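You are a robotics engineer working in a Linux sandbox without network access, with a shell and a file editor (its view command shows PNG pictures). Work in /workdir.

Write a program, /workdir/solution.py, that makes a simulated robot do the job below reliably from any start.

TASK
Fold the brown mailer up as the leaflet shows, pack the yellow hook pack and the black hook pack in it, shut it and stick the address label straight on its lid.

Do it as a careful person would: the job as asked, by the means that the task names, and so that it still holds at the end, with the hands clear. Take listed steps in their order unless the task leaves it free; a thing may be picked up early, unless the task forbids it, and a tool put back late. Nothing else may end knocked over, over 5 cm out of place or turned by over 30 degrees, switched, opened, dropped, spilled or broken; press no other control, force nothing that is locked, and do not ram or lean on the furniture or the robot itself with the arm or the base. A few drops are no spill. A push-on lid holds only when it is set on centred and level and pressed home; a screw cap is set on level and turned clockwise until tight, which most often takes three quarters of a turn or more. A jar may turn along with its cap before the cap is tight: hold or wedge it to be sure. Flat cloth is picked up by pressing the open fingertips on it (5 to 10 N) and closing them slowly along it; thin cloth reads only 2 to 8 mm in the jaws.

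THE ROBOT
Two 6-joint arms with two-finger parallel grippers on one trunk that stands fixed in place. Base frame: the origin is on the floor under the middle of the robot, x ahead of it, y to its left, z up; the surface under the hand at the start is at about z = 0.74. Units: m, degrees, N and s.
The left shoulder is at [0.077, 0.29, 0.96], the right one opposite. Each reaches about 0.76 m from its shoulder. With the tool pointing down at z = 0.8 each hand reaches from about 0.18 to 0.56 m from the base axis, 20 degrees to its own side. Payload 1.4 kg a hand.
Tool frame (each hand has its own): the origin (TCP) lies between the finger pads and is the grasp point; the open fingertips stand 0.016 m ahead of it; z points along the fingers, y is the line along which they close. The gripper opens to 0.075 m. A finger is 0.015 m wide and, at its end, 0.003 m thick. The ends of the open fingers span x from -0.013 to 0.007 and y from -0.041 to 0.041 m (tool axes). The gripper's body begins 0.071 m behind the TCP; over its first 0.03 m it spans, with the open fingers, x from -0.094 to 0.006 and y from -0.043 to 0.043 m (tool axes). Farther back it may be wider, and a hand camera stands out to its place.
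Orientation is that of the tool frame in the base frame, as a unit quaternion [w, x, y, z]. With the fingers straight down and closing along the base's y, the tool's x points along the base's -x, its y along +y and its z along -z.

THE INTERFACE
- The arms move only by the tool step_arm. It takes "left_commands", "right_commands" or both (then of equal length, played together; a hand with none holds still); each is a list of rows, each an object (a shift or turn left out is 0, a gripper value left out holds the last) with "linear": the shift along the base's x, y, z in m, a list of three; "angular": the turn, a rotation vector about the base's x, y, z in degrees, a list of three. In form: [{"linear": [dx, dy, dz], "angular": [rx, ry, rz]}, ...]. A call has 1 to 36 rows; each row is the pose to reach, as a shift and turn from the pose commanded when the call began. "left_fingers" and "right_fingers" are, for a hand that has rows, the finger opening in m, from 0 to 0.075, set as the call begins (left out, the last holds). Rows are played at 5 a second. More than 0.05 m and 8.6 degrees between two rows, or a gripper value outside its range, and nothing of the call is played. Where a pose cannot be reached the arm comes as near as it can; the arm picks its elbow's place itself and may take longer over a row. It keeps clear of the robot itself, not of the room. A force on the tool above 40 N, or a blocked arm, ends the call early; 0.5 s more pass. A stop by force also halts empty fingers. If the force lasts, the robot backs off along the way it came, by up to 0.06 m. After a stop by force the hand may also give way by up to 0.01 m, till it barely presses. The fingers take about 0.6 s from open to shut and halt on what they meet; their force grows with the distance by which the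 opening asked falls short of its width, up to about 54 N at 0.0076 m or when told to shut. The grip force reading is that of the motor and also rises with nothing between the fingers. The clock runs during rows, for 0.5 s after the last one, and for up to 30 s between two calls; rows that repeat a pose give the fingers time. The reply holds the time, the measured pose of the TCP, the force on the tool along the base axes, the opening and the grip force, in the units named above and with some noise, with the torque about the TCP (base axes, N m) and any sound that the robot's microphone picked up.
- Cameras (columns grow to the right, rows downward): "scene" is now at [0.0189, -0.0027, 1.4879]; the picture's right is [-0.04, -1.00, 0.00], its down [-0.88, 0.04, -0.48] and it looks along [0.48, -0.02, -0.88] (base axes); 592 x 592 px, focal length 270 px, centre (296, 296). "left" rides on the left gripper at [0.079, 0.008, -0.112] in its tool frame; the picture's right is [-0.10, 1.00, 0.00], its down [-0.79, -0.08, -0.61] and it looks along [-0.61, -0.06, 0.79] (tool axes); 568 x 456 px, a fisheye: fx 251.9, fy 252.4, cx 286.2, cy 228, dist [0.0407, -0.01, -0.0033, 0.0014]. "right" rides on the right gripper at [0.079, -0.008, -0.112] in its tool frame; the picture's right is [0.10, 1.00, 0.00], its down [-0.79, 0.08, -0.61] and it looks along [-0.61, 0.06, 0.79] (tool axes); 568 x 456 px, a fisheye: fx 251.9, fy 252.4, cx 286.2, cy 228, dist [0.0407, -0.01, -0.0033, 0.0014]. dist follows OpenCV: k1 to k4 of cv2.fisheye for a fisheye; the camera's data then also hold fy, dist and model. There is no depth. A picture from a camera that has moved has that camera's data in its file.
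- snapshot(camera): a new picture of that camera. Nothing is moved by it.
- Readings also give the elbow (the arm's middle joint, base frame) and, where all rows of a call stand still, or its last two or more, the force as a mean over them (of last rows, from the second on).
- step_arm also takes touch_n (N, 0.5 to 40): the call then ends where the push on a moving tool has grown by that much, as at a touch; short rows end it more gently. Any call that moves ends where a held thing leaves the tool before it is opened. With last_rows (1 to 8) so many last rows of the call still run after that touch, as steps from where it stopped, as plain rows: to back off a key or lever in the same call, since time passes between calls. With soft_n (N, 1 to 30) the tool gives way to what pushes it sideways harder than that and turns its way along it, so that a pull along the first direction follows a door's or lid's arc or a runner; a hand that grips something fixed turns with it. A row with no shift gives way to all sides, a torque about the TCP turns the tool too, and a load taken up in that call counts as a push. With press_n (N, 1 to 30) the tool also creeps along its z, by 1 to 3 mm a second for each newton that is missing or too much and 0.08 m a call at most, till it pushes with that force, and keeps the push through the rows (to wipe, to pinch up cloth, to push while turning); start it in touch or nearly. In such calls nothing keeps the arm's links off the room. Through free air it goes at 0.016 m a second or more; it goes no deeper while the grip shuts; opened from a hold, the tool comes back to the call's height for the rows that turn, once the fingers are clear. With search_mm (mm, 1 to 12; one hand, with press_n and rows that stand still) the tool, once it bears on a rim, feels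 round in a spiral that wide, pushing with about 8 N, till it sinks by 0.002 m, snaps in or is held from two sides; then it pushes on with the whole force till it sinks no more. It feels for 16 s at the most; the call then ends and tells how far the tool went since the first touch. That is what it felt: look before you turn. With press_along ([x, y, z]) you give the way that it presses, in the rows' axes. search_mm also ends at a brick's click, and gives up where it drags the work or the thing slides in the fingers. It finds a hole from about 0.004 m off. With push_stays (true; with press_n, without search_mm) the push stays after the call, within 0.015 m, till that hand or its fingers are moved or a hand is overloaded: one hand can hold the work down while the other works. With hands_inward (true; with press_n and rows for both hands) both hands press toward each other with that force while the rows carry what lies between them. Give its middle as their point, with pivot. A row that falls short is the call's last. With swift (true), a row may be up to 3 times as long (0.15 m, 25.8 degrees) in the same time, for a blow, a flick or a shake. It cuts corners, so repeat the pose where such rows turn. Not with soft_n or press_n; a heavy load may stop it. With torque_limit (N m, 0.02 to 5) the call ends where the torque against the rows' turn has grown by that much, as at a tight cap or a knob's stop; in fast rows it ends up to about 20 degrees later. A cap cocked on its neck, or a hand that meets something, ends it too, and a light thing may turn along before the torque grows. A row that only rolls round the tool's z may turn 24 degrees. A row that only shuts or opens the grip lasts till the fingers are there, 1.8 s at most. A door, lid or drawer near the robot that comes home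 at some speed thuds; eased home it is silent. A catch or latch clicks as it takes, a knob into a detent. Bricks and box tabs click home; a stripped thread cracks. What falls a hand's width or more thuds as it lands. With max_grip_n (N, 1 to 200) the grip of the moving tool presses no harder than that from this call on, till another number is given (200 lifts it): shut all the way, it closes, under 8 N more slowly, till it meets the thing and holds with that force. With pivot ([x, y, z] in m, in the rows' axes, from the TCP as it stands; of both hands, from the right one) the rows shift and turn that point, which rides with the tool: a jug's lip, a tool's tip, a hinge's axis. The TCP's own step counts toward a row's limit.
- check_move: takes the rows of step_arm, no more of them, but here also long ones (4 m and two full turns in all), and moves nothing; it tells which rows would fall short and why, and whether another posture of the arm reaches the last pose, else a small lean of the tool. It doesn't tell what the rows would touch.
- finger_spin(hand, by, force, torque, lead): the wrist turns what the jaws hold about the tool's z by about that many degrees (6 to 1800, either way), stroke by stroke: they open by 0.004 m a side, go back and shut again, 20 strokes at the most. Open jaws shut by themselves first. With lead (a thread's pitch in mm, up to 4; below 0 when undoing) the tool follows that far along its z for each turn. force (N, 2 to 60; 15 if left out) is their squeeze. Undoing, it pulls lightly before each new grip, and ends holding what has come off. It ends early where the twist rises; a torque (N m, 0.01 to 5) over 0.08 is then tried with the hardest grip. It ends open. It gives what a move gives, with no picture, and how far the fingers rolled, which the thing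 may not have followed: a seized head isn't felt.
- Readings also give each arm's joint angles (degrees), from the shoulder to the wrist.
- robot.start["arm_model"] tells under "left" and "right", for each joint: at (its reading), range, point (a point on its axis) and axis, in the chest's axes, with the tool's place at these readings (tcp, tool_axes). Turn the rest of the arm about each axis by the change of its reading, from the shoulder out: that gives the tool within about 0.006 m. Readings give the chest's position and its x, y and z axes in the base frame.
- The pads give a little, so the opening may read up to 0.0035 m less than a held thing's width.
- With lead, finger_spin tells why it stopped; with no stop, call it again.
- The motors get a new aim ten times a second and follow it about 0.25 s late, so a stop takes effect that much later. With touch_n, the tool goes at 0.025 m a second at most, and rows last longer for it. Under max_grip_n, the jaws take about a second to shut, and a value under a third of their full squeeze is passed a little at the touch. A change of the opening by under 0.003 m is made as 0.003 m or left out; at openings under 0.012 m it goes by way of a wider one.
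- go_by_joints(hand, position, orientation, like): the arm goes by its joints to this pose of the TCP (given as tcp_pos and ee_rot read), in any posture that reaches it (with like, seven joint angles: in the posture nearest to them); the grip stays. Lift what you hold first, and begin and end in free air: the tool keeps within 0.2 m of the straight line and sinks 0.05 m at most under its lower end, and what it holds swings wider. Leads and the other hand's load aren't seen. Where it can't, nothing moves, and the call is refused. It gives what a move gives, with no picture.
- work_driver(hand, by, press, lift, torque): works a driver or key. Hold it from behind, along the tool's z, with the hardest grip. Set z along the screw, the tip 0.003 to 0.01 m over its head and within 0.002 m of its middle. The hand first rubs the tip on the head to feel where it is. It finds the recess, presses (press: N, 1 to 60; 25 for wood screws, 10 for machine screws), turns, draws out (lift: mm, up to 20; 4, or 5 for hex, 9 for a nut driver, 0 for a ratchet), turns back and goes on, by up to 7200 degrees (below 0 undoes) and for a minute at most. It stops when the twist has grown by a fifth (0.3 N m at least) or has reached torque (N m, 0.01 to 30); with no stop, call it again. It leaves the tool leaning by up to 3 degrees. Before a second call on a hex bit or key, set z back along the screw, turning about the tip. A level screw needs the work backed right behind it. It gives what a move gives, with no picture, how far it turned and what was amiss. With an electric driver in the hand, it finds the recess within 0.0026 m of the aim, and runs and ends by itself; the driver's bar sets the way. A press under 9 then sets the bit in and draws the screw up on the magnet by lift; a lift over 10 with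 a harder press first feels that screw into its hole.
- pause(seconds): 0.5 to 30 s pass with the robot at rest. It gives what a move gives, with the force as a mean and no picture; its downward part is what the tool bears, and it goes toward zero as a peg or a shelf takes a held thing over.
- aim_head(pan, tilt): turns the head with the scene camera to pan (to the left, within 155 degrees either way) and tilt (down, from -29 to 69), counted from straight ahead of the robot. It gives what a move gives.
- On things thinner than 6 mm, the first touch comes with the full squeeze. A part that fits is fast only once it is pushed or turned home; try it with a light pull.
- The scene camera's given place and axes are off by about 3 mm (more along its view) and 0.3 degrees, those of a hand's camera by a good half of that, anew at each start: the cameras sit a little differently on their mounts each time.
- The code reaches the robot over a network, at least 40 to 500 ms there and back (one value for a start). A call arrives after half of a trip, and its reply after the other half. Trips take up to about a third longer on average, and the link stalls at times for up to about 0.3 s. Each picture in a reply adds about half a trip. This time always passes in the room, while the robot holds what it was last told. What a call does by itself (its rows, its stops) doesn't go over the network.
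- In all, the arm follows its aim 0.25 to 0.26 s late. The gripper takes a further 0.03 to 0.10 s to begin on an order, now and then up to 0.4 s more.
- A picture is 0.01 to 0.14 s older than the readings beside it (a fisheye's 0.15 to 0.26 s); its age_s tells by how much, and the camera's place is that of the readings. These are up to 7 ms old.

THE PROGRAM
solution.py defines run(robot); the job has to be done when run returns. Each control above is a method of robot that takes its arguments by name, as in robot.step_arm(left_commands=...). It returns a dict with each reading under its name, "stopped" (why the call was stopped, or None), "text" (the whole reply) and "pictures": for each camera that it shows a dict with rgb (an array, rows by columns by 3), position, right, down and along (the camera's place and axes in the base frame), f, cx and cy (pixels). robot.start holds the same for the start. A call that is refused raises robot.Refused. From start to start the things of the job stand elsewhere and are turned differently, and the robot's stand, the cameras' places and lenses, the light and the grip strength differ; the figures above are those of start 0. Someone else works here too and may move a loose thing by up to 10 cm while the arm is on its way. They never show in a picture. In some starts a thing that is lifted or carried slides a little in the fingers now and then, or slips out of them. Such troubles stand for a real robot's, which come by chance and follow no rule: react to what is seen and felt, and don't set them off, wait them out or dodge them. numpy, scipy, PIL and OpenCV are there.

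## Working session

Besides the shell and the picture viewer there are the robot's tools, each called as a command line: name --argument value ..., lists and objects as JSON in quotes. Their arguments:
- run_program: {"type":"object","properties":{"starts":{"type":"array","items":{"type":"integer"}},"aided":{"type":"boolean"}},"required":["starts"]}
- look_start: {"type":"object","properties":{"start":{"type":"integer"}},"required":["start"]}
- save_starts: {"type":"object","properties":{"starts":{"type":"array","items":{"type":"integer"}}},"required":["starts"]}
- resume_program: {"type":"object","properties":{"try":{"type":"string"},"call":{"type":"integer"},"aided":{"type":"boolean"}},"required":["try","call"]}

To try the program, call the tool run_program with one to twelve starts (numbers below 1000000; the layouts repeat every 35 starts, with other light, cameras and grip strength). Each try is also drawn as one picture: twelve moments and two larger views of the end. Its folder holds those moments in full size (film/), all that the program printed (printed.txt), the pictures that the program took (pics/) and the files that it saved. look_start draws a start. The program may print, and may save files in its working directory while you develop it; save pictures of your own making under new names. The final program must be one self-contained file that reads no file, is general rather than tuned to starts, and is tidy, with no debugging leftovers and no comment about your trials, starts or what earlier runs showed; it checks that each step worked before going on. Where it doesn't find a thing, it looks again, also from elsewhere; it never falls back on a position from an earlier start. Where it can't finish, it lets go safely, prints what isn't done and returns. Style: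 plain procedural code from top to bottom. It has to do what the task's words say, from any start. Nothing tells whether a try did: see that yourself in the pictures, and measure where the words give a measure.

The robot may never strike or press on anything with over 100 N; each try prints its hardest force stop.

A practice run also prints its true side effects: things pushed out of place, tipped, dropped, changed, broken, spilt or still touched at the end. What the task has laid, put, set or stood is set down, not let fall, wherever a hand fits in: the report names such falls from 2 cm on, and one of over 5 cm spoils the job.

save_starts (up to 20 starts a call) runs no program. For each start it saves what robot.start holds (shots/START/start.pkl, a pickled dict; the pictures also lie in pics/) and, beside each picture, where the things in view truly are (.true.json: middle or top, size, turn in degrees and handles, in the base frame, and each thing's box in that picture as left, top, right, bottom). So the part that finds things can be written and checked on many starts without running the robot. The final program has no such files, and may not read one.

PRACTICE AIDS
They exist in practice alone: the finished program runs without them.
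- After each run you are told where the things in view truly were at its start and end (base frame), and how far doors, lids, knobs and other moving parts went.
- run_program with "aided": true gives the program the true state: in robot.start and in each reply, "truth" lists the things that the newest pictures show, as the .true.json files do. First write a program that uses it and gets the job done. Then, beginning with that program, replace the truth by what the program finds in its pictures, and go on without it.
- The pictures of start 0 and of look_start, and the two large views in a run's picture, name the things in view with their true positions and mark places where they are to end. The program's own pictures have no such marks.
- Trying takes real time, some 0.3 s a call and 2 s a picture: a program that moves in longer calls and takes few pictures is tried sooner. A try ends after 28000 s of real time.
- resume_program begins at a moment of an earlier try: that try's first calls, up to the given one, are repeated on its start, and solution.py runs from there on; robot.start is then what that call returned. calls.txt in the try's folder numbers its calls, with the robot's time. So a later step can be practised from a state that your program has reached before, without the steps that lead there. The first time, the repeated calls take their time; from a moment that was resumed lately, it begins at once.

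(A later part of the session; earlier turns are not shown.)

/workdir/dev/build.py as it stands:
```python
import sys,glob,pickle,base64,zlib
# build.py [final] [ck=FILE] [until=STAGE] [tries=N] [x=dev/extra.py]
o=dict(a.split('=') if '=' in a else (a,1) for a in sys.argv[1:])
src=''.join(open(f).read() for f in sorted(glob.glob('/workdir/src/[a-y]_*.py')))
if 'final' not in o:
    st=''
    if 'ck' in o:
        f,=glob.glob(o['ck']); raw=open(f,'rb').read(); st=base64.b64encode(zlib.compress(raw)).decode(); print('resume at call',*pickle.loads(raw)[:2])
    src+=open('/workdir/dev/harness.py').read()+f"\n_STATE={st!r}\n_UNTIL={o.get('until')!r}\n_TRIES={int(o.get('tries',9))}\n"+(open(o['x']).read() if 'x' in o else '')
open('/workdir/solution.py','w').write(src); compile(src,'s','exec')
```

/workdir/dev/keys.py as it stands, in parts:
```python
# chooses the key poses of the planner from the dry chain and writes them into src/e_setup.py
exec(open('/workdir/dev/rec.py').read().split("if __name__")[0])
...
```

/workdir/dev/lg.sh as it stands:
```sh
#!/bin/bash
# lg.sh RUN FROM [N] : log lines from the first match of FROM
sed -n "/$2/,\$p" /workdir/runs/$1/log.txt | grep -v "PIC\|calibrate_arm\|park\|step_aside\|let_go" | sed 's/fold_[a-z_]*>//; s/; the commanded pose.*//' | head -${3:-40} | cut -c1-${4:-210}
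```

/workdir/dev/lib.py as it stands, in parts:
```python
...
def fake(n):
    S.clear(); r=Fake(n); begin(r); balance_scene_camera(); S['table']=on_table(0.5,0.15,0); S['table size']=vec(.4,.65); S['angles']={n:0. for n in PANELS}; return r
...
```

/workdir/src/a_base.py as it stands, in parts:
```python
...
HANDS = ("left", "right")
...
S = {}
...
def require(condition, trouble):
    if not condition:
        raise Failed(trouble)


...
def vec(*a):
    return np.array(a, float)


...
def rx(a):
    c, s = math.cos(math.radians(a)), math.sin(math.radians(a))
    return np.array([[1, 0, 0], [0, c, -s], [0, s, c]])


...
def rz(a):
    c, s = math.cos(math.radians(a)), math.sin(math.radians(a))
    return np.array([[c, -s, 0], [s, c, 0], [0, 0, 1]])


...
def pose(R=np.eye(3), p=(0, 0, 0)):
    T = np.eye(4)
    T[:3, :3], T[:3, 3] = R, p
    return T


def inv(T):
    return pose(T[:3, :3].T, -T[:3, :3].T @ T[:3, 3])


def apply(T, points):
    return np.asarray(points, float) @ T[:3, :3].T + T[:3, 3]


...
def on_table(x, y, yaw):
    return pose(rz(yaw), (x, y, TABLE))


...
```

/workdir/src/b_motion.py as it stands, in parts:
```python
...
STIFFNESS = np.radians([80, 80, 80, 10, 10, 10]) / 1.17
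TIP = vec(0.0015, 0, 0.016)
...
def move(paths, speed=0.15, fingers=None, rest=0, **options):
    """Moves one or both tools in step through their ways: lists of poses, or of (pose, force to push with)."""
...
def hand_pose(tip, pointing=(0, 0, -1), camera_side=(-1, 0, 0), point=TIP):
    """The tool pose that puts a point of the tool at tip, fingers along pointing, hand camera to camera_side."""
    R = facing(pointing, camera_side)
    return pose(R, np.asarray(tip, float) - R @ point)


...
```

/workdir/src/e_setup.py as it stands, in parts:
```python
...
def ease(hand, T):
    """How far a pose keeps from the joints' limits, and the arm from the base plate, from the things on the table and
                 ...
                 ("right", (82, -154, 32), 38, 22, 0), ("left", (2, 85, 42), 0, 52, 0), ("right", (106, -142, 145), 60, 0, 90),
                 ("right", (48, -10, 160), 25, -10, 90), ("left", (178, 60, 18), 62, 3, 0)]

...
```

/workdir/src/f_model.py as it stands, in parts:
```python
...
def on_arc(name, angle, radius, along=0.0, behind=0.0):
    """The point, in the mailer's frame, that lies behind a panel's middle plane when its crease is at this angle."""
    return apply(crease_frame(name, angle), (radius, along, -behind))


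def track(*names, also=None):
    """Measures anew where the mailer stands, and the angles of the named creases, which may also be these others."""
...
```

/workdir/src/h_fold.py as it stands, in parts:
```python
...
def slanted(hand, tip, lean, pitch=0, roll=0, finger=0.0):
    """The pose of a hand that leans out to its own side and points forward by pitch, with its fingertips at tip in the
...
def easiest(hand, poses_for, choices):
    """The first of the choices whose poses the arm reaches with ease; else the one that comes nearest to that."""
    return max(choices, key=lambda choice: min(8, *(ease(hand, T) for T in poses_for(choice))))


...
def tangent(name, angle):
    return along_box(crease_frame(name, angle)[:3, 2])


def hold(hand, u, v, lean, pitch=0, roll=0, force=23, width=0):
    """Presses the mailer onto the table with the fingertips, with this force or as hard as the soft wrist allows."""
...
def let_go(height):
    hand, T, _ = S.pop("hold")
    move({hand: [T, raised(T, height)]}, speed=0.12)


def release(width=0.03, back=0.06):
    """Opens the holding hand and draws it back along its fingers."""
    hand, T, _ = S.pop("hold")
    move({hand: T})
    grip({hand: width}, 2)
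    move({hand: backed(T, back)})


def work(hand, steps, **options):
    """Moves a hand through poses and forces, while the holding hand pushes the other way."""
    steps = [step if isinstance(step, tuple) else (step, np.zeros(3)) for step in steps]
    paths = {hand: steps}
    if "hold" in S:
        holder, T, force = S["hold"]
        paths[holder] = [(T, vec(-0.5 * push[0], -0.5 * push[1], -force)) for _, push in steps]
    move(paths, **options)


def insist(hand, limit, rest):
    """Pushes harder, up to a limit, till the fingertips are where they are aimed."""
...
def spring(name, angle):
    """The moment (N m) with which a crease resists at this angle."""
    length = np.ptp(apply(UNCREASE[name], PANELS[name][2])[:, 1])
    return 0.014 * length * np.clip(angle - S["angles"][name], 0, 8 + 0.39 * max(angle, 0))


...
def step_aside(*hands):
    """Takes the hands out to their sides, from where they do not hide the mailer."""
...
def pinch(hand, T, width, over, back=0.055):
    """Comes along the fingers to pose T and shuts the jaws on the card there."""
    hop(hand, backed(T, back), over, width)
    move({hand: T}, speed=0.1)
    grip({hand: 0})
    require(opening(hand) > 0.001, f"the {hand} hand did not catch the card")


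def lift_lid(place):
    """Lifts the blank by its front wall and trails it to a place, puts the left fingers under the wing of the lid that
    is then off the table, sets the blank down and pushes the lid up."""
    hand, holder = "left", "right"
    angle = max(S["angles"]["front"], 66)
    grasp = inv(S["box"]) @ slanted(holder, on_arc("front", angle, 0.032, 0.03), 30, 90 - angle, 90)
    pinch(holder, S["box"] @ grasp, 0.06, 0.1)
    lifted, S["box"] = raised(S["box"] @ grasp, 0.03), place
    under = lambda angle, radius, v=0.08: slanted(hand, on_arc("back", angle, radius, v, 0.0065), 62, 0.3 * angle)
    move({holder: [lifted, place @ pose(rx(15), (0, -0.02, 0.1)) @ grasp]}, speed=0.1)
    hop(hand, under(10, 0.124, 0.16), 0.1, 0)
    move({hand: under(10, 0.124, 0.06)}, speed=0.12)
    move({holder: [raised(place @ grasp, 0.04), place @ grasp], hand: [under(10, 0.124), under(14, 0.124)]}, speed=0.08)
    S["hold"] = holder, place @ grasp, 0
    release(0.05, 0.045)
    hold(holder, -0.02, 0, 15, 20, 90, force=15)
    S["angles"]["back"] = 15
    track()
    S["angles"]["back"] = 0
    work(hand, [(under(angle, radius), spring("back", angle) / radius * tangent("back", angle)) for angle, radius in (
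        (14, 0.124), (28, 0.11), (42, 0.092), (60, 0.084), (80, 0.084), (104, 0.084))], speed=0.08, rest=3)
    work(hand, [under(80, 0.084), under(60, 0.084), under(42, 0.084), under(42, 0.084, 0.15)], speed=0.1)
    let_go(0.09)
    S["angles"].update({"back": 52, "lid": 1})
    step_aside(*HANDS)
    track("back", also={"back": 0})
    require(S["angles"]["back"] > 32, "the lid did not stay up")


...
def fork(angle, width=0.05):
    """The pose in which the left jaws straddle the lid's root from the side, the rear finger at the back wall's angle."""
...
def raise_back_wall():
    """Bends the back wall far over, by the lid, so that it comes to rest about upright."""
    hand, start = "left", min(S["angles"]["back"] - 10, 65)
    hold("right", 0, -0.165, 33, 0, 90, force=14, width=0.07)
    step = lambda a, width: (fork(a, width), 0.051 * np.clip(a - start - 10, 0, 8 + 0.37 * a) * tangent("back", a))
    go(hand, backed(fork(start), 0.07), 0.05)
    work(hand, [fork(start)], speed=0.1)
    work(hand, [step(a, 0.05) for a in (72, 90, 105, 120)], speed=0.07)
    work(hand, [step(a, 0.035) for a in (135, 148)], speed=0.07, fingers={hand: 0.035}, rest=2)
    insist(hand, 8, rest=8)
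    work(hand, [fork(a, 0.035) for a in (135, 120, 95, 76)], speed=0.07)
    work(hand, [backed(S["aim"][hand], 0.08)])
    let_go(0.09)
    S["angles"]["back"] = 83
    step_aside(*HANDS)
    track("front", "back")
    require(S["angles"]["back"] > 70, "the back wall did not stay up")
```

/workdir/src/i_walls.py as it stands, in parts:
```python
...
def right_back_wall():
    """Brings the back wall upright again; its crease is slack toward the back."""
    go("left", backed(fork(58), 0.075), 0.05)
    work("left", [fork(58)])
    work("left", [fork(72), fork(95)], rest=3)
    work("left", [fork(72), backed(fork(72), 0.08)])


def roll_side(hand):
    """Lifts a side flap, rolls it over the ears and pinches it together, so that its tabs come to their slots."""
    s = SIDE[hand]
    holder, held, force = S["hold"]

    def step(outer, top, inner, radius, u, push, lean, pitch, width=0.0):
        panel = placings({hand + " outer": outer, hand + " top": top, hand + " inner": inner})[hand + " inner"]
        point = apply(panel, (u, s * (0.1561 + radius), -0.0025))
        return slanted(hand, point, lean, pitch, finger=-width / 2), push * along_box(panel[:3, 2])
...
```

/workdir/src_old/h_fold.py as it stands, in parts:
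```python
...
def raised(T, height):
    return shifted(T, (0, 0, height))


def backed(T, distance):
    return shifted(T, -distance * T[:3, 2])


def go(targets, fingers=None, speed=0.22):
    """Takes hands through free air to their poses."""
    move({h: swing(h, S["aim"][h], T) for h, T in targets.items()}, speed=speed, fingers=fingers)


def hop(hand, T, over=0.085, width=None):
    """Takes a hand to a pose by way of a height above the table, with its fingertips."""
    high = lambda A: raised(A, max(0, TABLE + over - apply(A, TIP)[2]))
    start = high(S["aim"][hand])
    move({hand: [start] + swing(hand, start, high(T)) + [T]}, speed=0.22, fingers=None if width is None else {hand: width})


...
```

```bash
cd /workdir && dev/lg.sh 068_start0 "===== fold_back" 40 200
```

```text
===== fold_back_wall t=0 F=51 rfe=25
78 pinch>hop R(-89,-58,74)d(-1,-1,-2)F(0,0,2)w60.0 | F=51 rfe=25 box+0,-5,-1
79 lift_lid>pinch R(-70,-30,31)d(-1,-1,-3)F(-2,-3,2)w60.0 |  box+0,-5,-1
80 pinch>grip R(-70,-30,31)d(5,3,1)F(0,0,1)w2.3 | F=63 box+6,-2,-1 t1
81 lift_lid R(-70,-57,122)d(-1,-0,-1)F(4,3,-1)w2.3 | F=49 box-5,-21,-1 t21
82 lift_lid>hop L(180,160,17)d(4,-3,1)F(-7,-1,2)w0.0 |  box-5,-21,+0 t21
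83 lift_lid L(180,60,17)d(-2,1,-6)F(-1,1,-0)w0.0 |  box-5,-23,-1 t21
84 lift_lid L(178,80,25)d(-3,1,-9)F(4,-1,-3)w0.0 R(-70,-30,31)d(2,-1,0)F(1,-0,3)w2.3 | F=76 B=2 lw=5 box+2,-7,-2 t11
85 lift_lid>release R(-70,-30,31)d(2,-1,0)F(0,-0,3)w2.3 |  box+2,-7,-2 t11
86 release>grip R(-70,-30,31)d(-0,-3,-2)F(1,0,2)w49.9 | F=51 box+5,-7,-2 t11
87 lift_lid>release R(-85,-53,66)d(1,1,0)F(1,3,-2)w49.9 |  box+5,-7,-2 t11
88 hold>hop R(-20,0,28)d(-1,-0,-1)F(-1,-3,2)w0.0 |  box+5,-8,-2 t11
89 lift_lid>hold R(-20,0,3)d(5,3,8)F(-2,-0,19)w0.0 | B=10 Lid=4 lw=27 box+7,-8,-3
   track 0.95 box-0,-5,-0 at [378.2 -13. ] -1
91 lift_lid L(42,80,85)d(6,8,-4)F(5,3,-2)w0.0 R(-28,2,3)d(6,2,7)F(-3,-1,20)w0.0 | B=92 lw=52 box+1,-5,-0
92 lift_lid L(123,150,53)d(2,-2,-2)F(-0,-2,0)w0.0 R(-28,2,3)d(6,3,7)F(-0,-2,21)w0.0 | B=40 lw=25 box+1,-5,-0
   track 0.88 box-0,-4,+0 back 43/-999 at [379.3 -14.2] -1
96 hold>hop R(-0,-165,28)d(2,0,-0)F(-0,-0,2)w70.2 |  box-0,-4,+0
97 raise_back_wall>hold R(-0,-165,3)d(3,1,5)F(-1,-1,21)w70.2 |  box-0,-4,+0
98 raise_back_wall>go L(116,128,84)d(2,-0,-1)F(0,0,2)w49.9 |  box-0,-4,+0
99 raise_back_wall L(124,60,67)d(-2,-0,-1)F(-4,1,2)w49.9 R(-0,-165,3)d(3,0,5)F(-1,0,21)w70.2 |  box-0,-4,+0
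100 raise_back_wall L(-6,65,76)d(4,5,-3)F(7,1,-3)w50.2 R(-0,-165,3)d(1,2,5)F(-1,-1,19)w70.2 | B=101 Lid=-1 box-19,-0,+6
101 raise_back_wall L(-26,64,39)d(-4,2,3)F(-1,9,11)w37.1 R(-0,-165,3)d(3,1,5)F(0,0,20)w70.2 | Lid=-7 box-19,-0,+6
102 raise_back_wall>insist L(-26,64,39)d(-4,3,1)F(-3,12,12)w37.4 R(-0,-165,3)d(3,1,5)F(2,-3,21)w70.2 |  box-19,-1,+6
103 raise_back_wall>insist L(-26,64,39)d(-3,3,-0)F(-5,12,11)w37.4 R(-0,-165,3)d(3,1,5)F(-1,-3,21)w70.2 |  box-18,-1,+6
104 raise_back_wall L(65,62,90)d(-0,0,-2)F(0,-0,-0)w35.1 R(-0,-165,3)d(5,5,9)F(0,1,1)w70.2 | B=68 Lid=-1 box-18,-1,+6 t1 !! stopped in row 16 (left hand): the held thing left the tool
105 raise_back_wall L(65,62,90)d(-0,1,-2)F(-3,-1,2)w35.1 R(-0,-165,3)d(4,1,5)F(-2,-0,24)w70.2 |  box-19,-1,+6 t2
106 raise_back_wall L(65,139,112)d(-0,-1,1)F(-5,-2,1)w34.5 R(-0,-165,3)d(4,2,5)F(-3,-2,23)w70.2 | lw=22 rw=2 box-19,-1,+6
   track 0.94 box-0,-3,+0 front 48/-999 back 67/-999 at [360.1 -11.7] 5
FAILED Failed('the back wall did not stay up') rfe=25 lbe=-1 rbe=-1 lw=22 rw=2
===== end t=254 cpu=2 rfe=25 lbe=-1 rbe=-1 lw=22 rw=2
```

View /workdir/runs/068_start0/film.png

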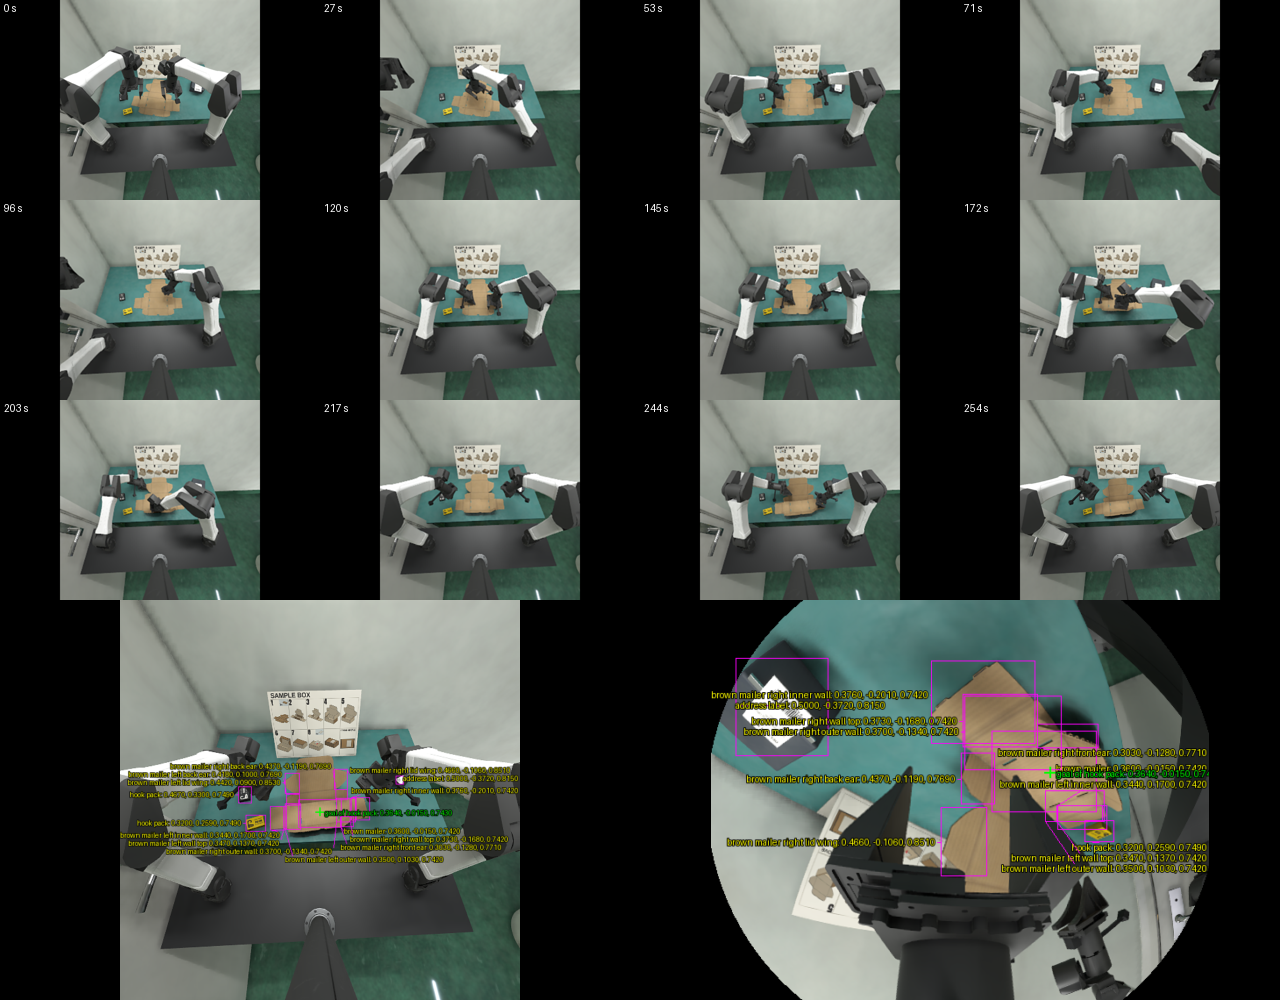

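```bash
cd /workdir && python3 - <<'EOF'
p='src/h_fold.py'; s=open(p).read()
s=s.replace('hold("right", 0, -0.165, 33, 0, 90, force=14, width=0.07)','hold("right", -0.012, -0.14, 45, 0, 90, force=20, width=0.07)')
s=s.replace('''        paths[holder] = [(T, vec(-0.5 * push[0], -0.5 * push[1], -force)) for _, push in steps]
''','''        twist = lambda U, push: np.cross(apply(U, TIP) - apply(T, TIP), push)[2] / STIFFNESS[5]
        paths[holder] = [(hand_pose(apply(T, TIP), *(rz(-twist(U, push)) @ T[:3, [2, 0]]).T), vec(-0.7 * push[0], -0.7 * push[1], -force))
                         for U, push in steps]
''')
s=s.replace("(80, 0.084), (104, 0.084))]","(80, 0.084), (110, 0.084))]")
open(p,'w').write(s)
EOF
python3 dev/build.py ck='runs/067_start0/ck_*_fold_back_wall.pkl' tries=1
```

```text
resume at call 77 fold_back_wall
```

resume_program --try "067_start0" --call 77 --aided true

```text
start 0: the program ran to its end; ended at 218 s after 19 calls; force stops 0; side effects: none; picture: runs/069_start0/film.png
truly, at the start (base frame, m): brown mailer middle [0.391, 0.018, 0.741], turned -100.0 degrees; hook pack middle [0.32, 0.259, 0.749], turned -74.0 degrees; brown mailer inside top [0.395, 0.017, 0.743], turned -100.0 degrees; hook pack middle [0.467, 0.33, 0.749], turned 12.0 degrees; address label middle [0.5, -0.372, 0.815], turned -109.0 degrees; brown mailer right front ear middle [0.287, -0.075, 0.741], turned to -0.0 degrees (shut 90.0, open 0.0); brown mailer right outer wall middle [0.37, -0.099, 0.741], turned to -0.0 degrees (shut 90.0, open 0.0); brown mailer right wall top middle [0.364, -0.133, 0.741], turned to 0.0 degrees (shut 90.0, open 0.0); brown mailer right inner wall middle [0.358, -0.165, 0.741], turned to 0.0 degrees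 (shut 90.0, open 0.0); brown mailer front wall middle [0.306, 0.033, 0.741], turned to 0.0 degrees (shut 90.0, open 0.0); brown mailer right back ear middle [0.456, -0.106, 0.741], turned to 0.0 degrees (shut 90.0, open 0.0); brown mailer left front ear middle [0.327, 0.141, 0.741], turned to -0.0 degrees (shut 90.0, open 0.0); brown mailer back wall middle [0.477, 0.002, 0.741], turned to -0.0 degrees (shut 90.0, open 0.0); brown mailer left outer wall middle [0.413, 0.135, 0.741], turned to -0.0 degrees (shut 90.0, open 0.0); brown mailer left wall top middle [0.419, 0.168, 0.741], turned to 0.0 degrees (shut 90.0, open 0.0); brown mailer left inner wall middle [0.425, 0.201, 0.741], turned to 0.0 degrees (shut 90.0, open 0.0)
truly, at the end (base frame, m): brown mailer middle [0.379, -0.019, 0.748], turned -92.0 degrees; hook pack middle [0.32, 0.259, 0.749], turned -74.0 degrees; brown mailer inside top [0.383, -0.019, 0.749], turned -92.0 degrees; hook pack middle [0.467, 0.33, 0.749], turned 12.0 degrees; address label middle [0.5, -0.372, 0.815], turned -109.0 degrees; brown mailer right inner wall middle [0.372, -0.205, 0.749], turned to 0.1 degrees (shut 90.0, open 0.0); brown mailer left inner wall middle [0.387, 0.167, 0.749], turned to -0.0 degrees (shut 90.0, open 0.0); brown mailer right wall top middle [0.373, -0.172, 0.749], turned to 0.2 degrees (shut 90.0, open 0.0); brown mailer left wall top middle [0.386, 0.134, 0.749], turned to 0.1 degrees (shut 90.0, open 0.0); brown mailer right front ear middle [0.312, -0.124, 0.785], turned to 25.1 degrees (shut 90.0, open 0.0); brown mailer left front ear middle [0.312, 0.094, 0.78], turned to 0.0 degrees (shut 90.0, open 0.0); brown mailer right outer wall middle [0.374, -0.138, 0.749], turned to 0.6 degrees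 (shut 90.0, open 0.0); brown mailer left outer wall middle [0.384, 0.1, 0.749], turned to 0.6 degrees (shut 90.0, open 0.0); brown mailer right back ear middle [0.46, -0.132, 0.742], turned to 0.0 degrees (shut 90.0, open 0.0); brown mailer left back ear middle [0.469, 0.087, 0.742], turned to 0.2 degrees (shut 90.0, open 0.0); brown mailer front wall middle [0.307, -0.016, 0.78], turned to 50.7 degrees (shut 90.0, open 0.0)
truly, parts that move: brown mailer right front ear turns from 90 (shut) to 0 (open) degrees: -0 at the start, -0 to 25.1 on the way, 25.1 at the end; brown mailer right outer wall turns from 90 (shut) to 0 (open) degrees: -0 at the start, -0 to 1.3 on the way, 0.6 at the end; brown mailer right wall top turns from 90 (shut) to 0 (open) degrees: 0 at the start, 0 to 0.2 on the way, 0.2 at the end; brown mailer right inner wall turns from 90 (shut) to 0 (open) degrees: 0 at the start, 0 to 0.1 on the way, 0.1 at the end; brown mailer front wall turns from 90 (shut) to 0 (open) degrees: 0 at the start, 0 to 76.1 on the way, 50.7 at the end; brown mailer right back ear turns from 90 (shut) to 0 (open) degrees: 0 at the start, 0 to 0 on the way, 0 at the end; brown mailer left front ear turns from 90 (shut) to 0 (open) degrees: -0 at the start, -0 to -0 on the way, 0 at the end; brown mailer back wall turns from 90 (shut) to 0 (open) degrees: -0 at the start, -0 to 10.5 on the way, 8.1 at the end
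[95] fold_back_wall F=51 rfe=25
Failed('the lid did not stay up')
calls 96 t=217 F=51 rfe=25
```

```bash
cd /workdir && dev/lg.sh 069_start0 "^91 " 70 190
```

```text
91 lift_lid L(34,80,83)d(-12,1,-6)F(3,-1,-2)w0.0 R(-28,2,3)d(6,2,7)F(-2,-1,19)w0.0 | B=8 box+1,-5,-1
92 lift_lid L(123,150,53)d(1,1,-1)F(-5,-1,1)w0.0 R(-28,2,3)d(7,2,7)F(-1,0,19)w0.0 | lw=23 box+1,-5,-1
   track 0.83 box-7,-5,+1 t7 back -4/-999 at [386.5 -14.6] -3
FAILED Failed('the lid did not stay up') F=51 rfe=25
===== end t=217 cpu=2 F=51 rfe=25
```

```bash
cd /workdir && python3 - <<'EOF'
p='src/h_fold.py'; s=open(p).read()
s=s.replace("under = lambda angle, radius, v=0.08:","under = lambda angle, radius, v=0.058:").replace("under(10, 0.124, 0.06)","under(10, 0.124)")
s=s.replace("(14, 0.124), (28, 0.11), (42, 0.092), (60, 0.084), (80, 0.084), (110, 0.084))","(14, 0.124), (28, 0.114), (42, 0.1), (60, 0.088), (80, 0.084), (106, 0.084))")
open(p,'w').write(s)
EOF
python3 dev/build.py ck='runs/067_start0/ck_*_fold_back_wall.pkl' tries=1
```

```text
resume at call 77 fold_back_wall
```

resume_program --try "067_start0" --call 77 --aided true

```text
start 0: the program ran to its end; ended at 256 s after 34 calls; force stops 0; side effects: none; picture: runs/070_start0/film.png
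truly, at the start (base frame, m): brown mailer middle [0.391, 0.018, 0.741], turned -100.0 degrees; hook pack middle [0.32, 0.259, 0.749], turned -74.0 degrees; brown mailer inside top [0.395, 0.017, 0.743], turned -100.0 degrees; hook pack middle [0.467, 0.33, 0.749], turned 12.0 degrees; address label middle [0.5, -0.372, 0.815], turned -109.0 degrees; brown mailer right front ear middle [0.287, -0.075, 0.741], turned to -0.0 degrees (shut 90.0, open 0.0); brown mailer right outer wall middle [0.37, -0.099, 0.741], turned to -0.0 degrees (shut 90.0, open 0.0); brown mailer right wall top middle [0.364, -0.133, 0.741], turned to 0.0 degrees (shut 90.0, open 0.0); brown mailer right inner wall middle [0.358, -0.165, 0.741], turned to 0.0 degrees (shut 90.0, open 0.0); brown mailer front wall middle [0.306, 0.033, 0.741], turned to 0.0 degrees (shut 90.0, open 0.0); brown mailer right back ear middle [0.456, -0.106, 0.741], turned to 0.0 degrees (shut 90.0, open 0.0); brown mailer left front ear middle [0.327, 0.141, 0.741], turned to -0.0 degrees (shut 90.0, open 0.0); brown mailer back wall middle [0.477, 0.002, 0.741], turned to -0.0 degrees (shut 90.0, open 0.0); brown mailer left outer wall middle [0.413, 0.135, 0.741], turned to -0.0 degrees (shut 90.0, open 0.0); brown mailer left wall top middle [0.419, 0.168, 0.741], turned to 0.0 degrees (shut 90.0, open 0.0); brown mailer left inner wall middle [0.425, 0.201, 0.741], turned to 0.0 degrees (shut 90.0, open 0.0)
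truly, at the end (base frame, m): brown mailer middle [0.362, -0.019, 0.742], turned -93.0 degrees; hook pack middle [0.32, 0.259, 0.749], turned -74.0 degrees; brown mailer inside top [0.366, -0.019, 0.743], turned -93.0 degrees; hook pack middle [0.467, 0.33, 0.749], turned 12.0 degrees; address label middle [0.5, -0.372, 0.815], turned -109.0 degrees; brown mailer left lid wing middle [0.456, 0.075, 0.854], turned to 13.5 degrees (shut 90.0, open 0.0); brown mailer right inner wall middle [0.353, -0.205, 0.742], turned to 0.1 degrees (shut 90.0, open 0.0); brown mailer left inner wall middle [0.372, 0.167, 0.742], turned to -0.0 degrees (shut 90.0, open 0.0); brown mailer right wall top middle [0.355, -0.172, 0.742], turned to 0.2 degrees (shut 90.0, open 0.0); brown mailer left back ear middle [0.434, 0.088, 0.769], turned to -1.0 degrees (shut 90.0, open 0.0); brown mailer left wall top middle [0.37, 0.134, 0.742], turned to 0.1 degrees (shut 90.0, open 0.0); brown mailer right lid wing middle [0.451, -0.123, 0.852], turned to 1.4 degrees (shut 90.0, open 0.0); brown mailer left outer wall middle [0.368, 0.1, 0.742], turned to 0.5 degrees (shut 90.0, open 0.0); brown mailer right front ear middle [0.29, -0.123, 0.771], turned to 25.8 degrees (shut 90.0, open 0.0); brown mailer right outer wall middle [0.356, -0.138, 0.742], turned to -0.0 degrees (shut 90.0, open 0.0); brown mailer right back ear middle [0.423, -0.132, 0.769], turned to -1.0 degrees (shut 90.0, open 0.0)
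truly, parts that move: brown mailer right front ear turns from 90 (shut) to 0 (open) degrees: -0 at the start, -0 to 25.8 on the way, 25.8 at the end; brown mailer right outer wall turns from 90 (shut) to 0 (open) degrees: -0 at the start, -5.2 to 1.3 on the way, -0 at the end; brown mailer right wall top turns from 90 (shut) to 0 (open) degrees: 0 at the start, 0 to 4.2 on the way, 0.2 at the end; brown mailer right inner wall turns from 90 (shut) to 0 (open) degrees: 0 at the start, 0 to 0.1 on the way, 0.1 at the end; brown mailer front wall turns from 90 (shut) to 0 (open) degrees: 0 at the start, 0 to 78.3 on the way, 50.7 at the end; brown mailer right back ear turns from 90 (shut) to 0 (open) degrees: 0 at the start, -7.8 to 0.2 on the way, -1 at the end; brown mailer left front ear turns from 90 (shut) to 0 (open) degrees: -0 at the start, -0 to -0 on the way, 0 at the end; brown mailer back wall turns from 90 (shut) to 0 (open) degrees: -0 at the start, -0 to 112.9 on the way, 73.7 at the end
[110] fold_back_wall rfe=26 lbe=-1 rbe=-1 lw=14 rw=1
Failed('the back wall did not stay up')
calls 111 t=255 rfe=26 lbe=-1 rbe=-1 lw=14 rw=1
```

```bash
cd /workdir && dev/lg.sh 070_start0 "^83 " 70 190
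```

```text
83 lift_lid L(180,58,17)d(1,2,-3)F(7,1,-3)w0.0 |  box-4,-22,-1 t21
84 lift_lid L(178,58,25)d(-1,3,-7)F(5,0,-3)w0.0 R(-70,-30,31)d(3,-4,1)F(-0,-1,4)w2.3 | F=78 B=2 lw=6 box+5,-12,-4 t14
85 lift_lid>release R(-70,-30,31)d(3,-4,1)F(1,-1,4)w2.3 |  box+5,-12,-4 t14
86 release>grip R(-70,-30,31)d(0,-3,-2)F(1,-0,1)w49.9 | F=51 lw=3 box+8,-16,-6 t12
87 lift_lid>release R(-85,-53,66)d(1,-0,-1)F(1,3,-2)w49.9 |  box+8,-17,-6 t12
88 hold>hop R(-20,0,28)d(-0,-0,-1)F(1,0,2)w0.0 |  box+8,-17,-6 t12
89 lift_lid>hold R(-20,0,3)d(5,4,8)F(1,1,20)w0.0 | B=10 Lid=4 lw=30 box+10,-17,-6
   track 0.95 box+0,-5,+1 at [381.3 -22.2] -5
91 lift_lid L(40,58,84)d(6,7,-5)F(4,1,-2)w0.0 R(-32,9,3)d(7,1,7)F(-2,-1,20)w0.0 | B=113 lw=20 box+2,-10,-3
92 lift_lid L(123,150,53)d(1,1,-1)F(-7,-2,2)w0.0 R(-32,9,3)d(8,1,7)F(-1,-1,21)w0.0 | B=52 box+2,-10,-3
   track 0.88 box+1,-5,-0 back 51/-999 at [382.7 -27.3] -8
96 hold>hop R(-12,-140,28)d(2,-0,-0)F(-1,1,3)w70.2 |  box+1,-4,-0
97 raise_back_wall>hold R(-12,-140,3)d(-0,2,5)F(-1,-0,26)w70.2 | rfe=20 box+2,-0,-2
98 raise_back_wall>go L(105,128,92)d(0,0,-1)F(-5,-2,2)w49.9 |  box+2,-0,-2
99 raise_back_wall L(112,60,76)d(-1,-0,-0)F(1,2,1)w49.9 R(-12,-140,3)d(-0,2,5)F(-1,0,26)w70.2 |  box+2,-0,-2
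100 raise_back_wall L(-6,65,76)d(1,4,-4)F(7,1,0)w50.2 R(-12,-140,3)d(2,3,8)F(-0,-3,24)w70.2 | lw=12 box-9,+3,+3 t1
101 raise_back_wall L(-26,64,39)d(16,5,11)F(1,1,2)w35.1 R(-12,-140,3)d(4,9,14)F(-1,0,1)w70.2 | rfe=26 box-11,+2,+2 !! stopped in row 7 (left hand): the held thing left the tool
102 raise_back_wall L(-26,64,39)d(3,1,2)F(3,6,6)w35.4 R(-12,-140,3)d(3,0,4)F(-6,-2,29)w70.2 | lbe=-3 rbe=-3 lw=15 rw=-5 box-14,+1,+3
103 raise_back_wall>insist L(-26,64,39)d(2,1,1)F(-0,4,8)w35.1 R(-12,-140,3)d(2,1,4)F(-3,-2,29)w70.2 | lbe=-7 rbe=-7 lw=12 rw=-1 box-14,+1,+3
104 raise_back_wall>insist L(-26,64,39)d(2,1,0)F(-0,5,9)w35.1 R(-12,-140,3)d(0,1,4)F(-1,-3,30)w70.2 |  box-14,+1,+3
105 raise_back_wall L(65,62,90)d(2,-3,-0)F(-2,-1,3)w36.0 R(-12,-140,3)d(3,1,4)F(-5,-1,32)w69.9 | B=74 Lid=-3 lbe=-1 rbe=-1 ro=-5 rt=4 lw=29 box-14,+1,+3 t1
106 raise_back_wall L(65,139,112)d(-7,-2,-3)F(1,0,-1)w34.2 R(-12,-140,3)d(6,11,13)F(-0,-0,2)w70.2 | ro=-0 rt=0 lw=14 rw=1 box-22,+5,+5 !! stopped in row 3 (left hand): the held thing left th
107 raise_back_wall L(65,139,112)d(-0,0,-4)F(-0,-0,0)w34.2 R(-12,-140,3)d(1,2,3)F(-4,-1,31)w70.2 |  box-22,+5,+5
   track 0.95 box+0,-4,-1 front 48/-999 back 69/-999 at [362. -15.] -2
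FAILED Failed('the back wall did not stay up') rfe=26 lbe=-1 rbe=-1 lw=14 rw=1
===== end t=255 cpu=2 rfe=26 lbe=-1 rbe=-1 lw=14 rw=1
```

```bash
cd /workdir && sed -n 1,40p dev/lib.py; cat dev/t_plan.py | head -40
```

```text
import sys,glob,pickle,time,json
exec(''.join(open(f).read() for f in sorted(glob.glob('/workdir/src/[a-y]_*.py'))))
np.set_printoptions(precision=1, suppress=True, linewidth=200)
def load(f):
    p=json.load(open(f[:-4]+'.json')); p['rgb']=cv2.imread(f)[:,:,::-1].copy(); return p
class Fake:
    def __init__(s,n): s.start=pickle.load(open(f'/workdir/shots/{n}/start.pkl','rb')); s.pic=s.start['pictures']
    def snapshot(s,camera): return {'pictures':s.pic}
def fake(n):
    S.clear(); r=Fake(n); begin(r); balance_scene_camera(); S['table']=on_table(0.5,0.15,0); S['table size']=vec(.4,.65); S['angles']={n:0. for n in PANELS}; return r
def montage(ims,n,w=None,out='/workdir/dev/m.png'):
    ims=[np.clip(i,0,255).astype(np.uint8)[:,:,::-1] for i in ims]
    if w: ims=[cv2.resize(i,(w,w*ims[0].shape[0]//ims[0].shape[1]),interpolation=cv2.INTER_AREA) for i in ims]
    while len(ims)%n: ims.append(np.zeros_like(ims[0]))
    cv2.imwrite(out,np.vstack([np.hstack(ims[i:i+n]) for i in range(0,len(ims),n)]))
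def overlay(picture,solids,centre,radius,text=''):
    rgb,pixels=gaze(picture,centre,radius); im=(255*(np.clip(rgb,0,255)/255)**0.7).astype(np.uint8).copy()
    m=silhouette(solids,pixels,rgb.shape[:2]); im[(cv2.dilate(m,np.ones((3,3)))-m)>0]=(255,0,0)
    cv2.putText(im,text,(4,16),0,0.5,(255,255,0),1); return im
def box_solids():
    pl=placings(); return [apply(S['box']@pl[n],c) for n,(_,_,c) in PANELS.items()]

class Replay:
    def __init__(s,run,n):
        s.run=run; k=sorted(glob.glob(f'/workdir/runs/{run}/st_*.pkl')).index(f'/workdir/runs/{run}/st_{n:03d}.pkl')
        num=lambda f:int(f.split('/')[-1].split('_')[0]); L=sorted(glob.glob(f'/workdir/runs/{run}/pics/*.png'),key=num); s.f=L[len(L)-len(glob.glob(f'/workdir/runs/{run}/st_*.pkl')):][k]
    def snapshot(s,camera): return {'pictures':{camera:load(s.f)}}
def state(run,n):
    """S as it was when picture n of a run was taken; look() then gives that picture."""
    S.clear(); S.update(pickle.load(open(f'/workdir/runs/{run}/st_{n:03d}.pkl','rb'))); S['robot']=Replay(run,n)
    return {t['name']+('2' if i and t['name']=='hook pack' and any(u['name']=='hook pack' for u in S['_truth'][:i]) else ''):t for i,t in enumerate(S['_truth'] or [])}
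# planner on the survey states of real runs
exec(open('/workdir/dev/lib.py').read())
from multiprocessing import Pool
def scene(run):
    S.clear(); S.update(pickle.load(open(glob.glob(f'/workdir/runs/{run}/ck_*_fold_front_wall.pkl')[0],'rb'))[2]); S['robot']=Replay(run,5)
def job(n):
    scene(n); t=time.process_time(); P={h:lifting_place(h) for h in HANDS}; h=min(HANDS,key=lambda h:P[h][1]+0.05*SIDE[h]); Q,c=choose_place(FOLDING_POSES,FEET); t=time.process_time()-t
    f=lambda T:'(%.0f,%.0f,%.0f)'%(T[0,3]*1000,T[1,3]*1000,yaw_of(T))
    keep={k:S[k] for k in('table','table size','obstacles')}
    G={'__name__':'x'}; exec(open('/workdir/dev/rec.py').read().replace("S['table']=on_table(0.55,0,0) if table is None else table; S['table size']=vec(.33,.55);",""),G); G['S'].update(keep); R=G['chain'](h,P[h][0],Q); g={}
    for r in R:
        m=G['ease'](r[1],r[6]); k=[n for n in r[0].split('>') if n not in('move','work','hop','go','pinch','')][-1]+':'+r[1][0]
        if m<g.get(k,(4,))[0]: g[k]=(m,)
    return '%s %.0fs %s %s %.1f %s %.1f | '%(n,t,h[0],f(P[h][0]),P[h][1],f(Q),c)+' '.join('%s %.0f'%(k,*v) for k,v in sorted(g.items(),key=lambda kv:kv[1])[:5])
if __name__=='__main__':
    with Pool(2) as P:
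        for l in P.imap(job,[f.split('/')[-1] for a in sys.argv[1:] for f in sorted(glob.glob('/workdir/runs/'+a))]): print(l)
```

```bash
cd /workdir && cat > dev/t_under.py <<'EOF'
exec(open('/workdir/dev/lib.py').read())
fake(0)
places=[(0.35,0,0),(0.35,0.07,0),(0.38,-0.03,-8),(0.43,0.03,-4),(0.36,0.18,8)]
for a,r in ((10,.124),(42,.1),(60,.088),(90,.08),(120,.078),(152,.078)):
    best=[]
    for lean in (45,52,62,70):
      for p in (-10,0,10,20,30):
        for roll in (-30,-15,0,15):
            e=[]
            for pl in places:
                S['box']=on_table(*pl); e.append(ease('left',slanted('left',on_arc('back',a,r,0.058,0.0065),lean,p,roll)))
            best.append((min(e),lean,p,roll))
    print(a,' '.join('%.0f:(%d,%d,%d)'%b for b in best if b[1]==62 and b[3]==0),'|',' '.join('%.0f:(%d,%d,%d)'%b for b in sorted(best)[::-1][:4]))
EOF
python3 dev/t_under.py
```

```text
10 -98:(62,-10,0) -73:(62,0,0) -48:(62,10,0) -25:(62,20,0) 11:(62,30,0) | 32:(45,30,15) 29:(45,30,0) 28:(52,30,15) 27:(45,30,-15)
42 -56:(62,-10,0) -33:(62,0,0) -4:(62,10,0) 24:(62,20,0) 23:(62,30,0) | 42:(45,30,15) 41:(45,30,0) 41:(45,30,-15) 40:(45,30,-30)
60 -32:(62,-10,0) -1:(62,0,0) 26:(62,10,0) 24:(62,20,0) 23:(62,30,0) | 42:(45,20,15) 42:(45,20,0) 42:(45,30,15) 41:(45,20,-15)
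90 19:(62,-10,0) 26:(62,0,0) 26:(62,10,0) 24:(62,20,0) 23:(62,30,0) | 43:(45,10,15) 42:(45,10,0) 42:(45,10,-15) 42:(45,10,-30)
120 26:(62,-10,0) 26:(62,0,0) 26:(62,10,0) 24:(62,20,0) 22:(62,30,0) | 43:(45,0,-15) 43:(45,0,-30) 43:(45,0,0) 43:(45,0,15)
152 26:(62,-10,0) 26:(62,0,0) 26:(62,10,0) 24:(62,20,0) 22:(62,30,0) | 43:(45,0,-30) 42:(45,-10,-30) 41:(45,-10,-15) 41:(45,-10,0)
```

```bash
cd /workdir && python3 - <<'EOF'
p='src/h_fold.py'; s=open(p).read()
a=s.index('def lift_lid(')
s=s[:a]+'''def behind_lid(angle, radius=0.08, pitch=0, v=0.058):
    """The pose of the shut left fingers that come from the side behind the lid, at this angle of the back wall."""
    return slanted("left", on_arc("back", angle, radius, v, 0.0065), 62, pitch)


def push_lid(way, rest=0):
    """Pushes the back wall round its crease by the lid. way: rows of the angle, the radius and the hand's pitch."""
    work("left", [(behind_lid(angle, radius, pitch), spring("back", angle) / radius * tangent("back", angle))
                  for angle, radius, pitch in way], speed=0.08, rest=rest)


def leave_lid(*angles):
    """Lets the back wall spring back through these angles and takes the fingers out to the side."""
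    work("left", [behind_lid(angle, 0.084, max(0, 70 - angle)) for angle in angles]
         + [behind_lid(angles[-1], 0.084, max(0, 70 - angles[-1]), 0.15)], speed=0.1)


def lift_lid(place):
    """Lifts the blank by its front wall and trails it to a place, puts the left fingers under the lid that is then off
    the table, sets the blank down and pushes the lid up."""
    hand, holder = "left", "right"
    angle = max(S["angles"]["front"], 66)
    grasp = inv(S["box"]) @ slanted(holder, on_arc("front", angle, 0.032, 0.03), 30, 90 - angle, 90)
    pinch(holder, S["box"] @ grasp, 0.06, 0.1)
    lifted, S["box"] = raised(S["box"] @ grasp, 0.03), place
    move({holder: [lifted, place @ pose(rx(15), (0, -0.02, 0.1)) @ grasp]}, speed=0.1)
    radius, pitch = easiest(hand, lambda way: [behind_lid(10, *way)], ((0.124, 3), (0.128, 12), (0.133, 21), (0.138, 30)))
    hop(hand, behind_lid(10, radius, pitch, 0.16), 0.1, 0)
    move({hand: behind_lid(10, radius, pitch)}, speed=0.12)
    move({holder: [raised(place @ grasp, 0.04), place @ grasp], hand: behind_lid(11, radius, pitch)}, speed=0.08)
    S["hold"] = holder, place @ grasp, 0
    release(0.05, 0.045)
    hold(holder, -0.02, 0, 15, 20, 90, force=15)
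    S["angles"]["back"] = 12
    track()
    S["angles"]["back"] = 0
    push_lid([(14, radius, pitch), (28, radius - 0.01, pitch), (42, 0.1, min(pitch, 20)), (60, 0.088, 10), (80, 0.084, 3), (102, 0.082, 0)], 3)
    leave_lid(80, 60, 42)
    let_go(0.09)
    S["angles"].update({"back": 50, "lid": 1, "left wing": 10})
    step_aside(*HANDS)
    track("back", also={"back": 0})
    require(S["angles"]["back"] > 32, "the lid did not stay up")


def raise_back_wall():
    """Bends the back wall far over, by the lid, so that it comes to rest about upright."""
    start = min(S["angles"]["back"] - 12, 60)
    hold("right", -0.012, -0.14, 45, 0, 90, force=17, width=0.07)
    go("left", behind_lid(start, 0.084, 20, 0.15), 0)
    push_lid([(start, 0.084, 20), (70, 0.082, 8), (90, 0.08, 0), (105, 0.08, 0), (122, 0.078, 5)], 1)
    rest, S["angles"]["back"] = S["angles"]["back"], 118
    track()
    S["angles"]["back"] = rest
    push_lid([(122, 0.078, 5), (137, 0.078, 10), (152, 0.078, 15)], 2)
    insist("left", 8, rest=6)
    leave_lid(135, 115, 95, 72)
    let_go(0.09)
    S["angles"]["back"] = 80
    step_aside(*HANDS)
    track("front", "back")
    require(S["angles"]["back"] > 64, "the back wall did not stay up")
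'''
open(p,'w').write(s)
p='src/i_walls.py'; s=open(p).read()
a=s.index('    go("left", backed(fork(58)'); b=s.index('def roll_side')
s=s[:a]+'''    go("left", behind_lid(60, 0.084, 10, 0.15), 0)
    push_lid([(60, 0.084, 10), (78, 0.082, 5), (98, 0.08, 0)], 3)
    leave_lid(72)


'''+s[b:]
open(p,'w').write(s)
p='src/e_setup.py'; s=open(p).read()
s=s.replace('("left", (178, 60, 18), 62, 3, 0)]','("left", (185, 58, 18), 62, 15, 0)]')
open(p,'w').write(s)
EOF
python3 dev/build.py ck='runs/067_start0/ck_*_fold_back_wall.pkl' tries=1
```

```text
resume at call 77 fold_back_wall
```

resume_program --try "067_start0" --call 77 --aided true

```text
start 0: the program ran to its end; ended at 204 s after 14 calls; force stops 0; side effects: sample box is still touched; picture: runs/071_start0/film.png
truly, at the start (base frame, m): brown mailer middle [0.391, 0.018, 0.741], turned -100.0 degrees; hook pack middle [0.32, 0.259, 0.749], turned -74.0 degrees; brown mailer inside top [0.395, 0.017, 0.743], turned -100.0 degrees; hook pack middle [0.467, 0.33, 0.749], turned 12.0 degrees; address label middle [0.5, -0.372, 0.815], turned -109.0 degrees; brown mailer right front ear middle [0.287, -0.075, 0.741], turned to -0.0 degrees (shut 90.0, open 0.0); brown mailer right outer wall middle [0.37, -0.099, 0.741], turned to -0.0 degrees (shut 90.0, open 0.0); brown mailer right wall top middle [0.364, -0.133, 0.741], turned to 0.0 degrees (shut 90.0, open 0.0); brown mailer right inner wall middle [0.358, -0.165, 0.741], turned to 0.0 degrees (shut 90.0, open 0.0); brown mailer front wall middle [0.306, 0.033, 0.741], turned to 0.0 degrees (shut 90.0, open 0.0); brown mailer right back ear middle [0.456, -0.106, 0.741], turned to 0.0 degrees (shut 90.0, open 0.0); brown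 mailer left front ear middle [0.327, 0.141, 0.741], turned to -0.0 degrees (shut 90.0, open 0.0); brown mailer back wall middle [0.477, 0.002, 0.741], turned to -0.0 degrees (shut 90.0, open 0.0); brown mailer left outer wall middle [0.413, 0.135, 0.741], turned to -0.0 degrees (shut 90.0, open 0.0); brown mailer left wall top middle [0.419, 0.168, 0.741], turned to 0.0 degrees (shut 90.0, open 0.0); brown mailer left inner wall middle [0.425, 0.201, 0.741], turned to 0.0 degrees (shut 90.0, open 0.0)
truly, at the end (base frame, m): brown mailer middle [0.384, -0.042, 0.741], turned -101.0 degrees; hook pack middle [0.32, 0.259, 0.749], turned -74.0 degrees; brown mailer inside top [0.388, -0.043, 0.743], turned -101.0 degrees; hook pack middle [0.467, 0.33, 0.749], turned 12.0 degrees; address label middle [0.5, -0.372, 0.815], turned -109.0 degrees; brown mailer front wall middle [0.31, -0.028, 0.765], turned to 51.0 degrees (shut 90.0, open 0.0); brown mailer left lid wing middle [0.573, 0.023, 0.742], turned to 1.1 degrees (shut 90.0, open 0.0); brown mailer left back ear middle [0.489, 0.05, 0.742], turned to 0.2 degrees (shut 90.0, open 0.0); brown mailer left front ear middle [0.331, 0.08, 0.764], turned to 0.0 degrees (shut 90.0, open 0.0); brown mailer left outer wall middle [0.407, 0.075, 0.742], turned to 0.4 degrees (shut 90.0, open 0.0); brown mailer back wall middle [0.47, -0.059, 0.741], turned to -0.0 degrees (shut 90.0, open 0.0); brown mailer right front ear middle [0.299, -0.136, 0.771], turned to 25.1 degrees (shut 90.0, open 0.0); brown mailer lid middle [0.554, -0.075, 0.742], turned to 0.0 degrees (shut 90.0, open 0.0); brown mailer left wall top middle [0.413, 0.108, 0.742], turned to -0.1 degrees (shut 90.0, open 0.0); brown mailer right outer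 wall middle [0.362, -0.159, 0.742], turned to 0.5 degrees (shut 90.0, open 0.0); brown mailer left inner wall middle [0.419, 0.141, 0.742], turned to -0.1 degrees (shut 90.0, open 0.0)
truly, parts that move: brown mailer right front ear turns from 90 (shut) to 0 (open) degrees: -0 at the start, -0 to 25.1 on the way, 25.1 at the end; brown mailer right outer wall turns from 90 (shut) to 0 (open) degrees: -0 at the start, -0 to 0.5 on the way, 0.5 at the end; brown mailer right wall top turns from 90 (shut) to 0 (open) degrees: 0 at the start, 0 to 0.2 on the way, 0.2 at the end; brown mailer right inner wall turns from 90 (shut) to 0 (open) degrees: 0 at the start, 0 to 0 on the way, -0 at the end; brown mailer front wall turns from 90 (shut) to 0 (open) degrees: 0 at the start, 0 to 76.4 on the way, 51 at the end; brown mailer right back ear turns from 90 (shut) to 0 (open) degrees: 0 at the start, 0 to 0.2 on the way, 0.2 at the end; brown mailer left front ear turns from 90 (shut) to 0 (open) degrees: -0 at the start, -0 to -0 on the way, 0 at the end; brown mailer back wall turns from 90 (shut) to 0 (open) degrees: -0 at the start, -0.2 to 2.1 on the way, -0 at the end
[90] fold_back_wall F=51 rfe=25 lw=1
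Failed('the left arm cannot reach its pose')
calls 91 t=203 F=51 rfe=25 lw=1
```

```bash
cd /workdir && dev/lg.sh 071_start0 "^89 " 75 190
```

```text
89 lift_lid>hold R(-20,0,3)d(3,2,8)F(-2,1,18)w0.0 |  box+7,-31,-10
   track 0.75 box-0,-4,-0 at [384.9 -38.2] -11
FAILED Failed('the left arm cannot reach its pose') F=51 rfe=25 lw=1
===== end t=203 cpu=2 F=51 rfe=25 lw=1
```

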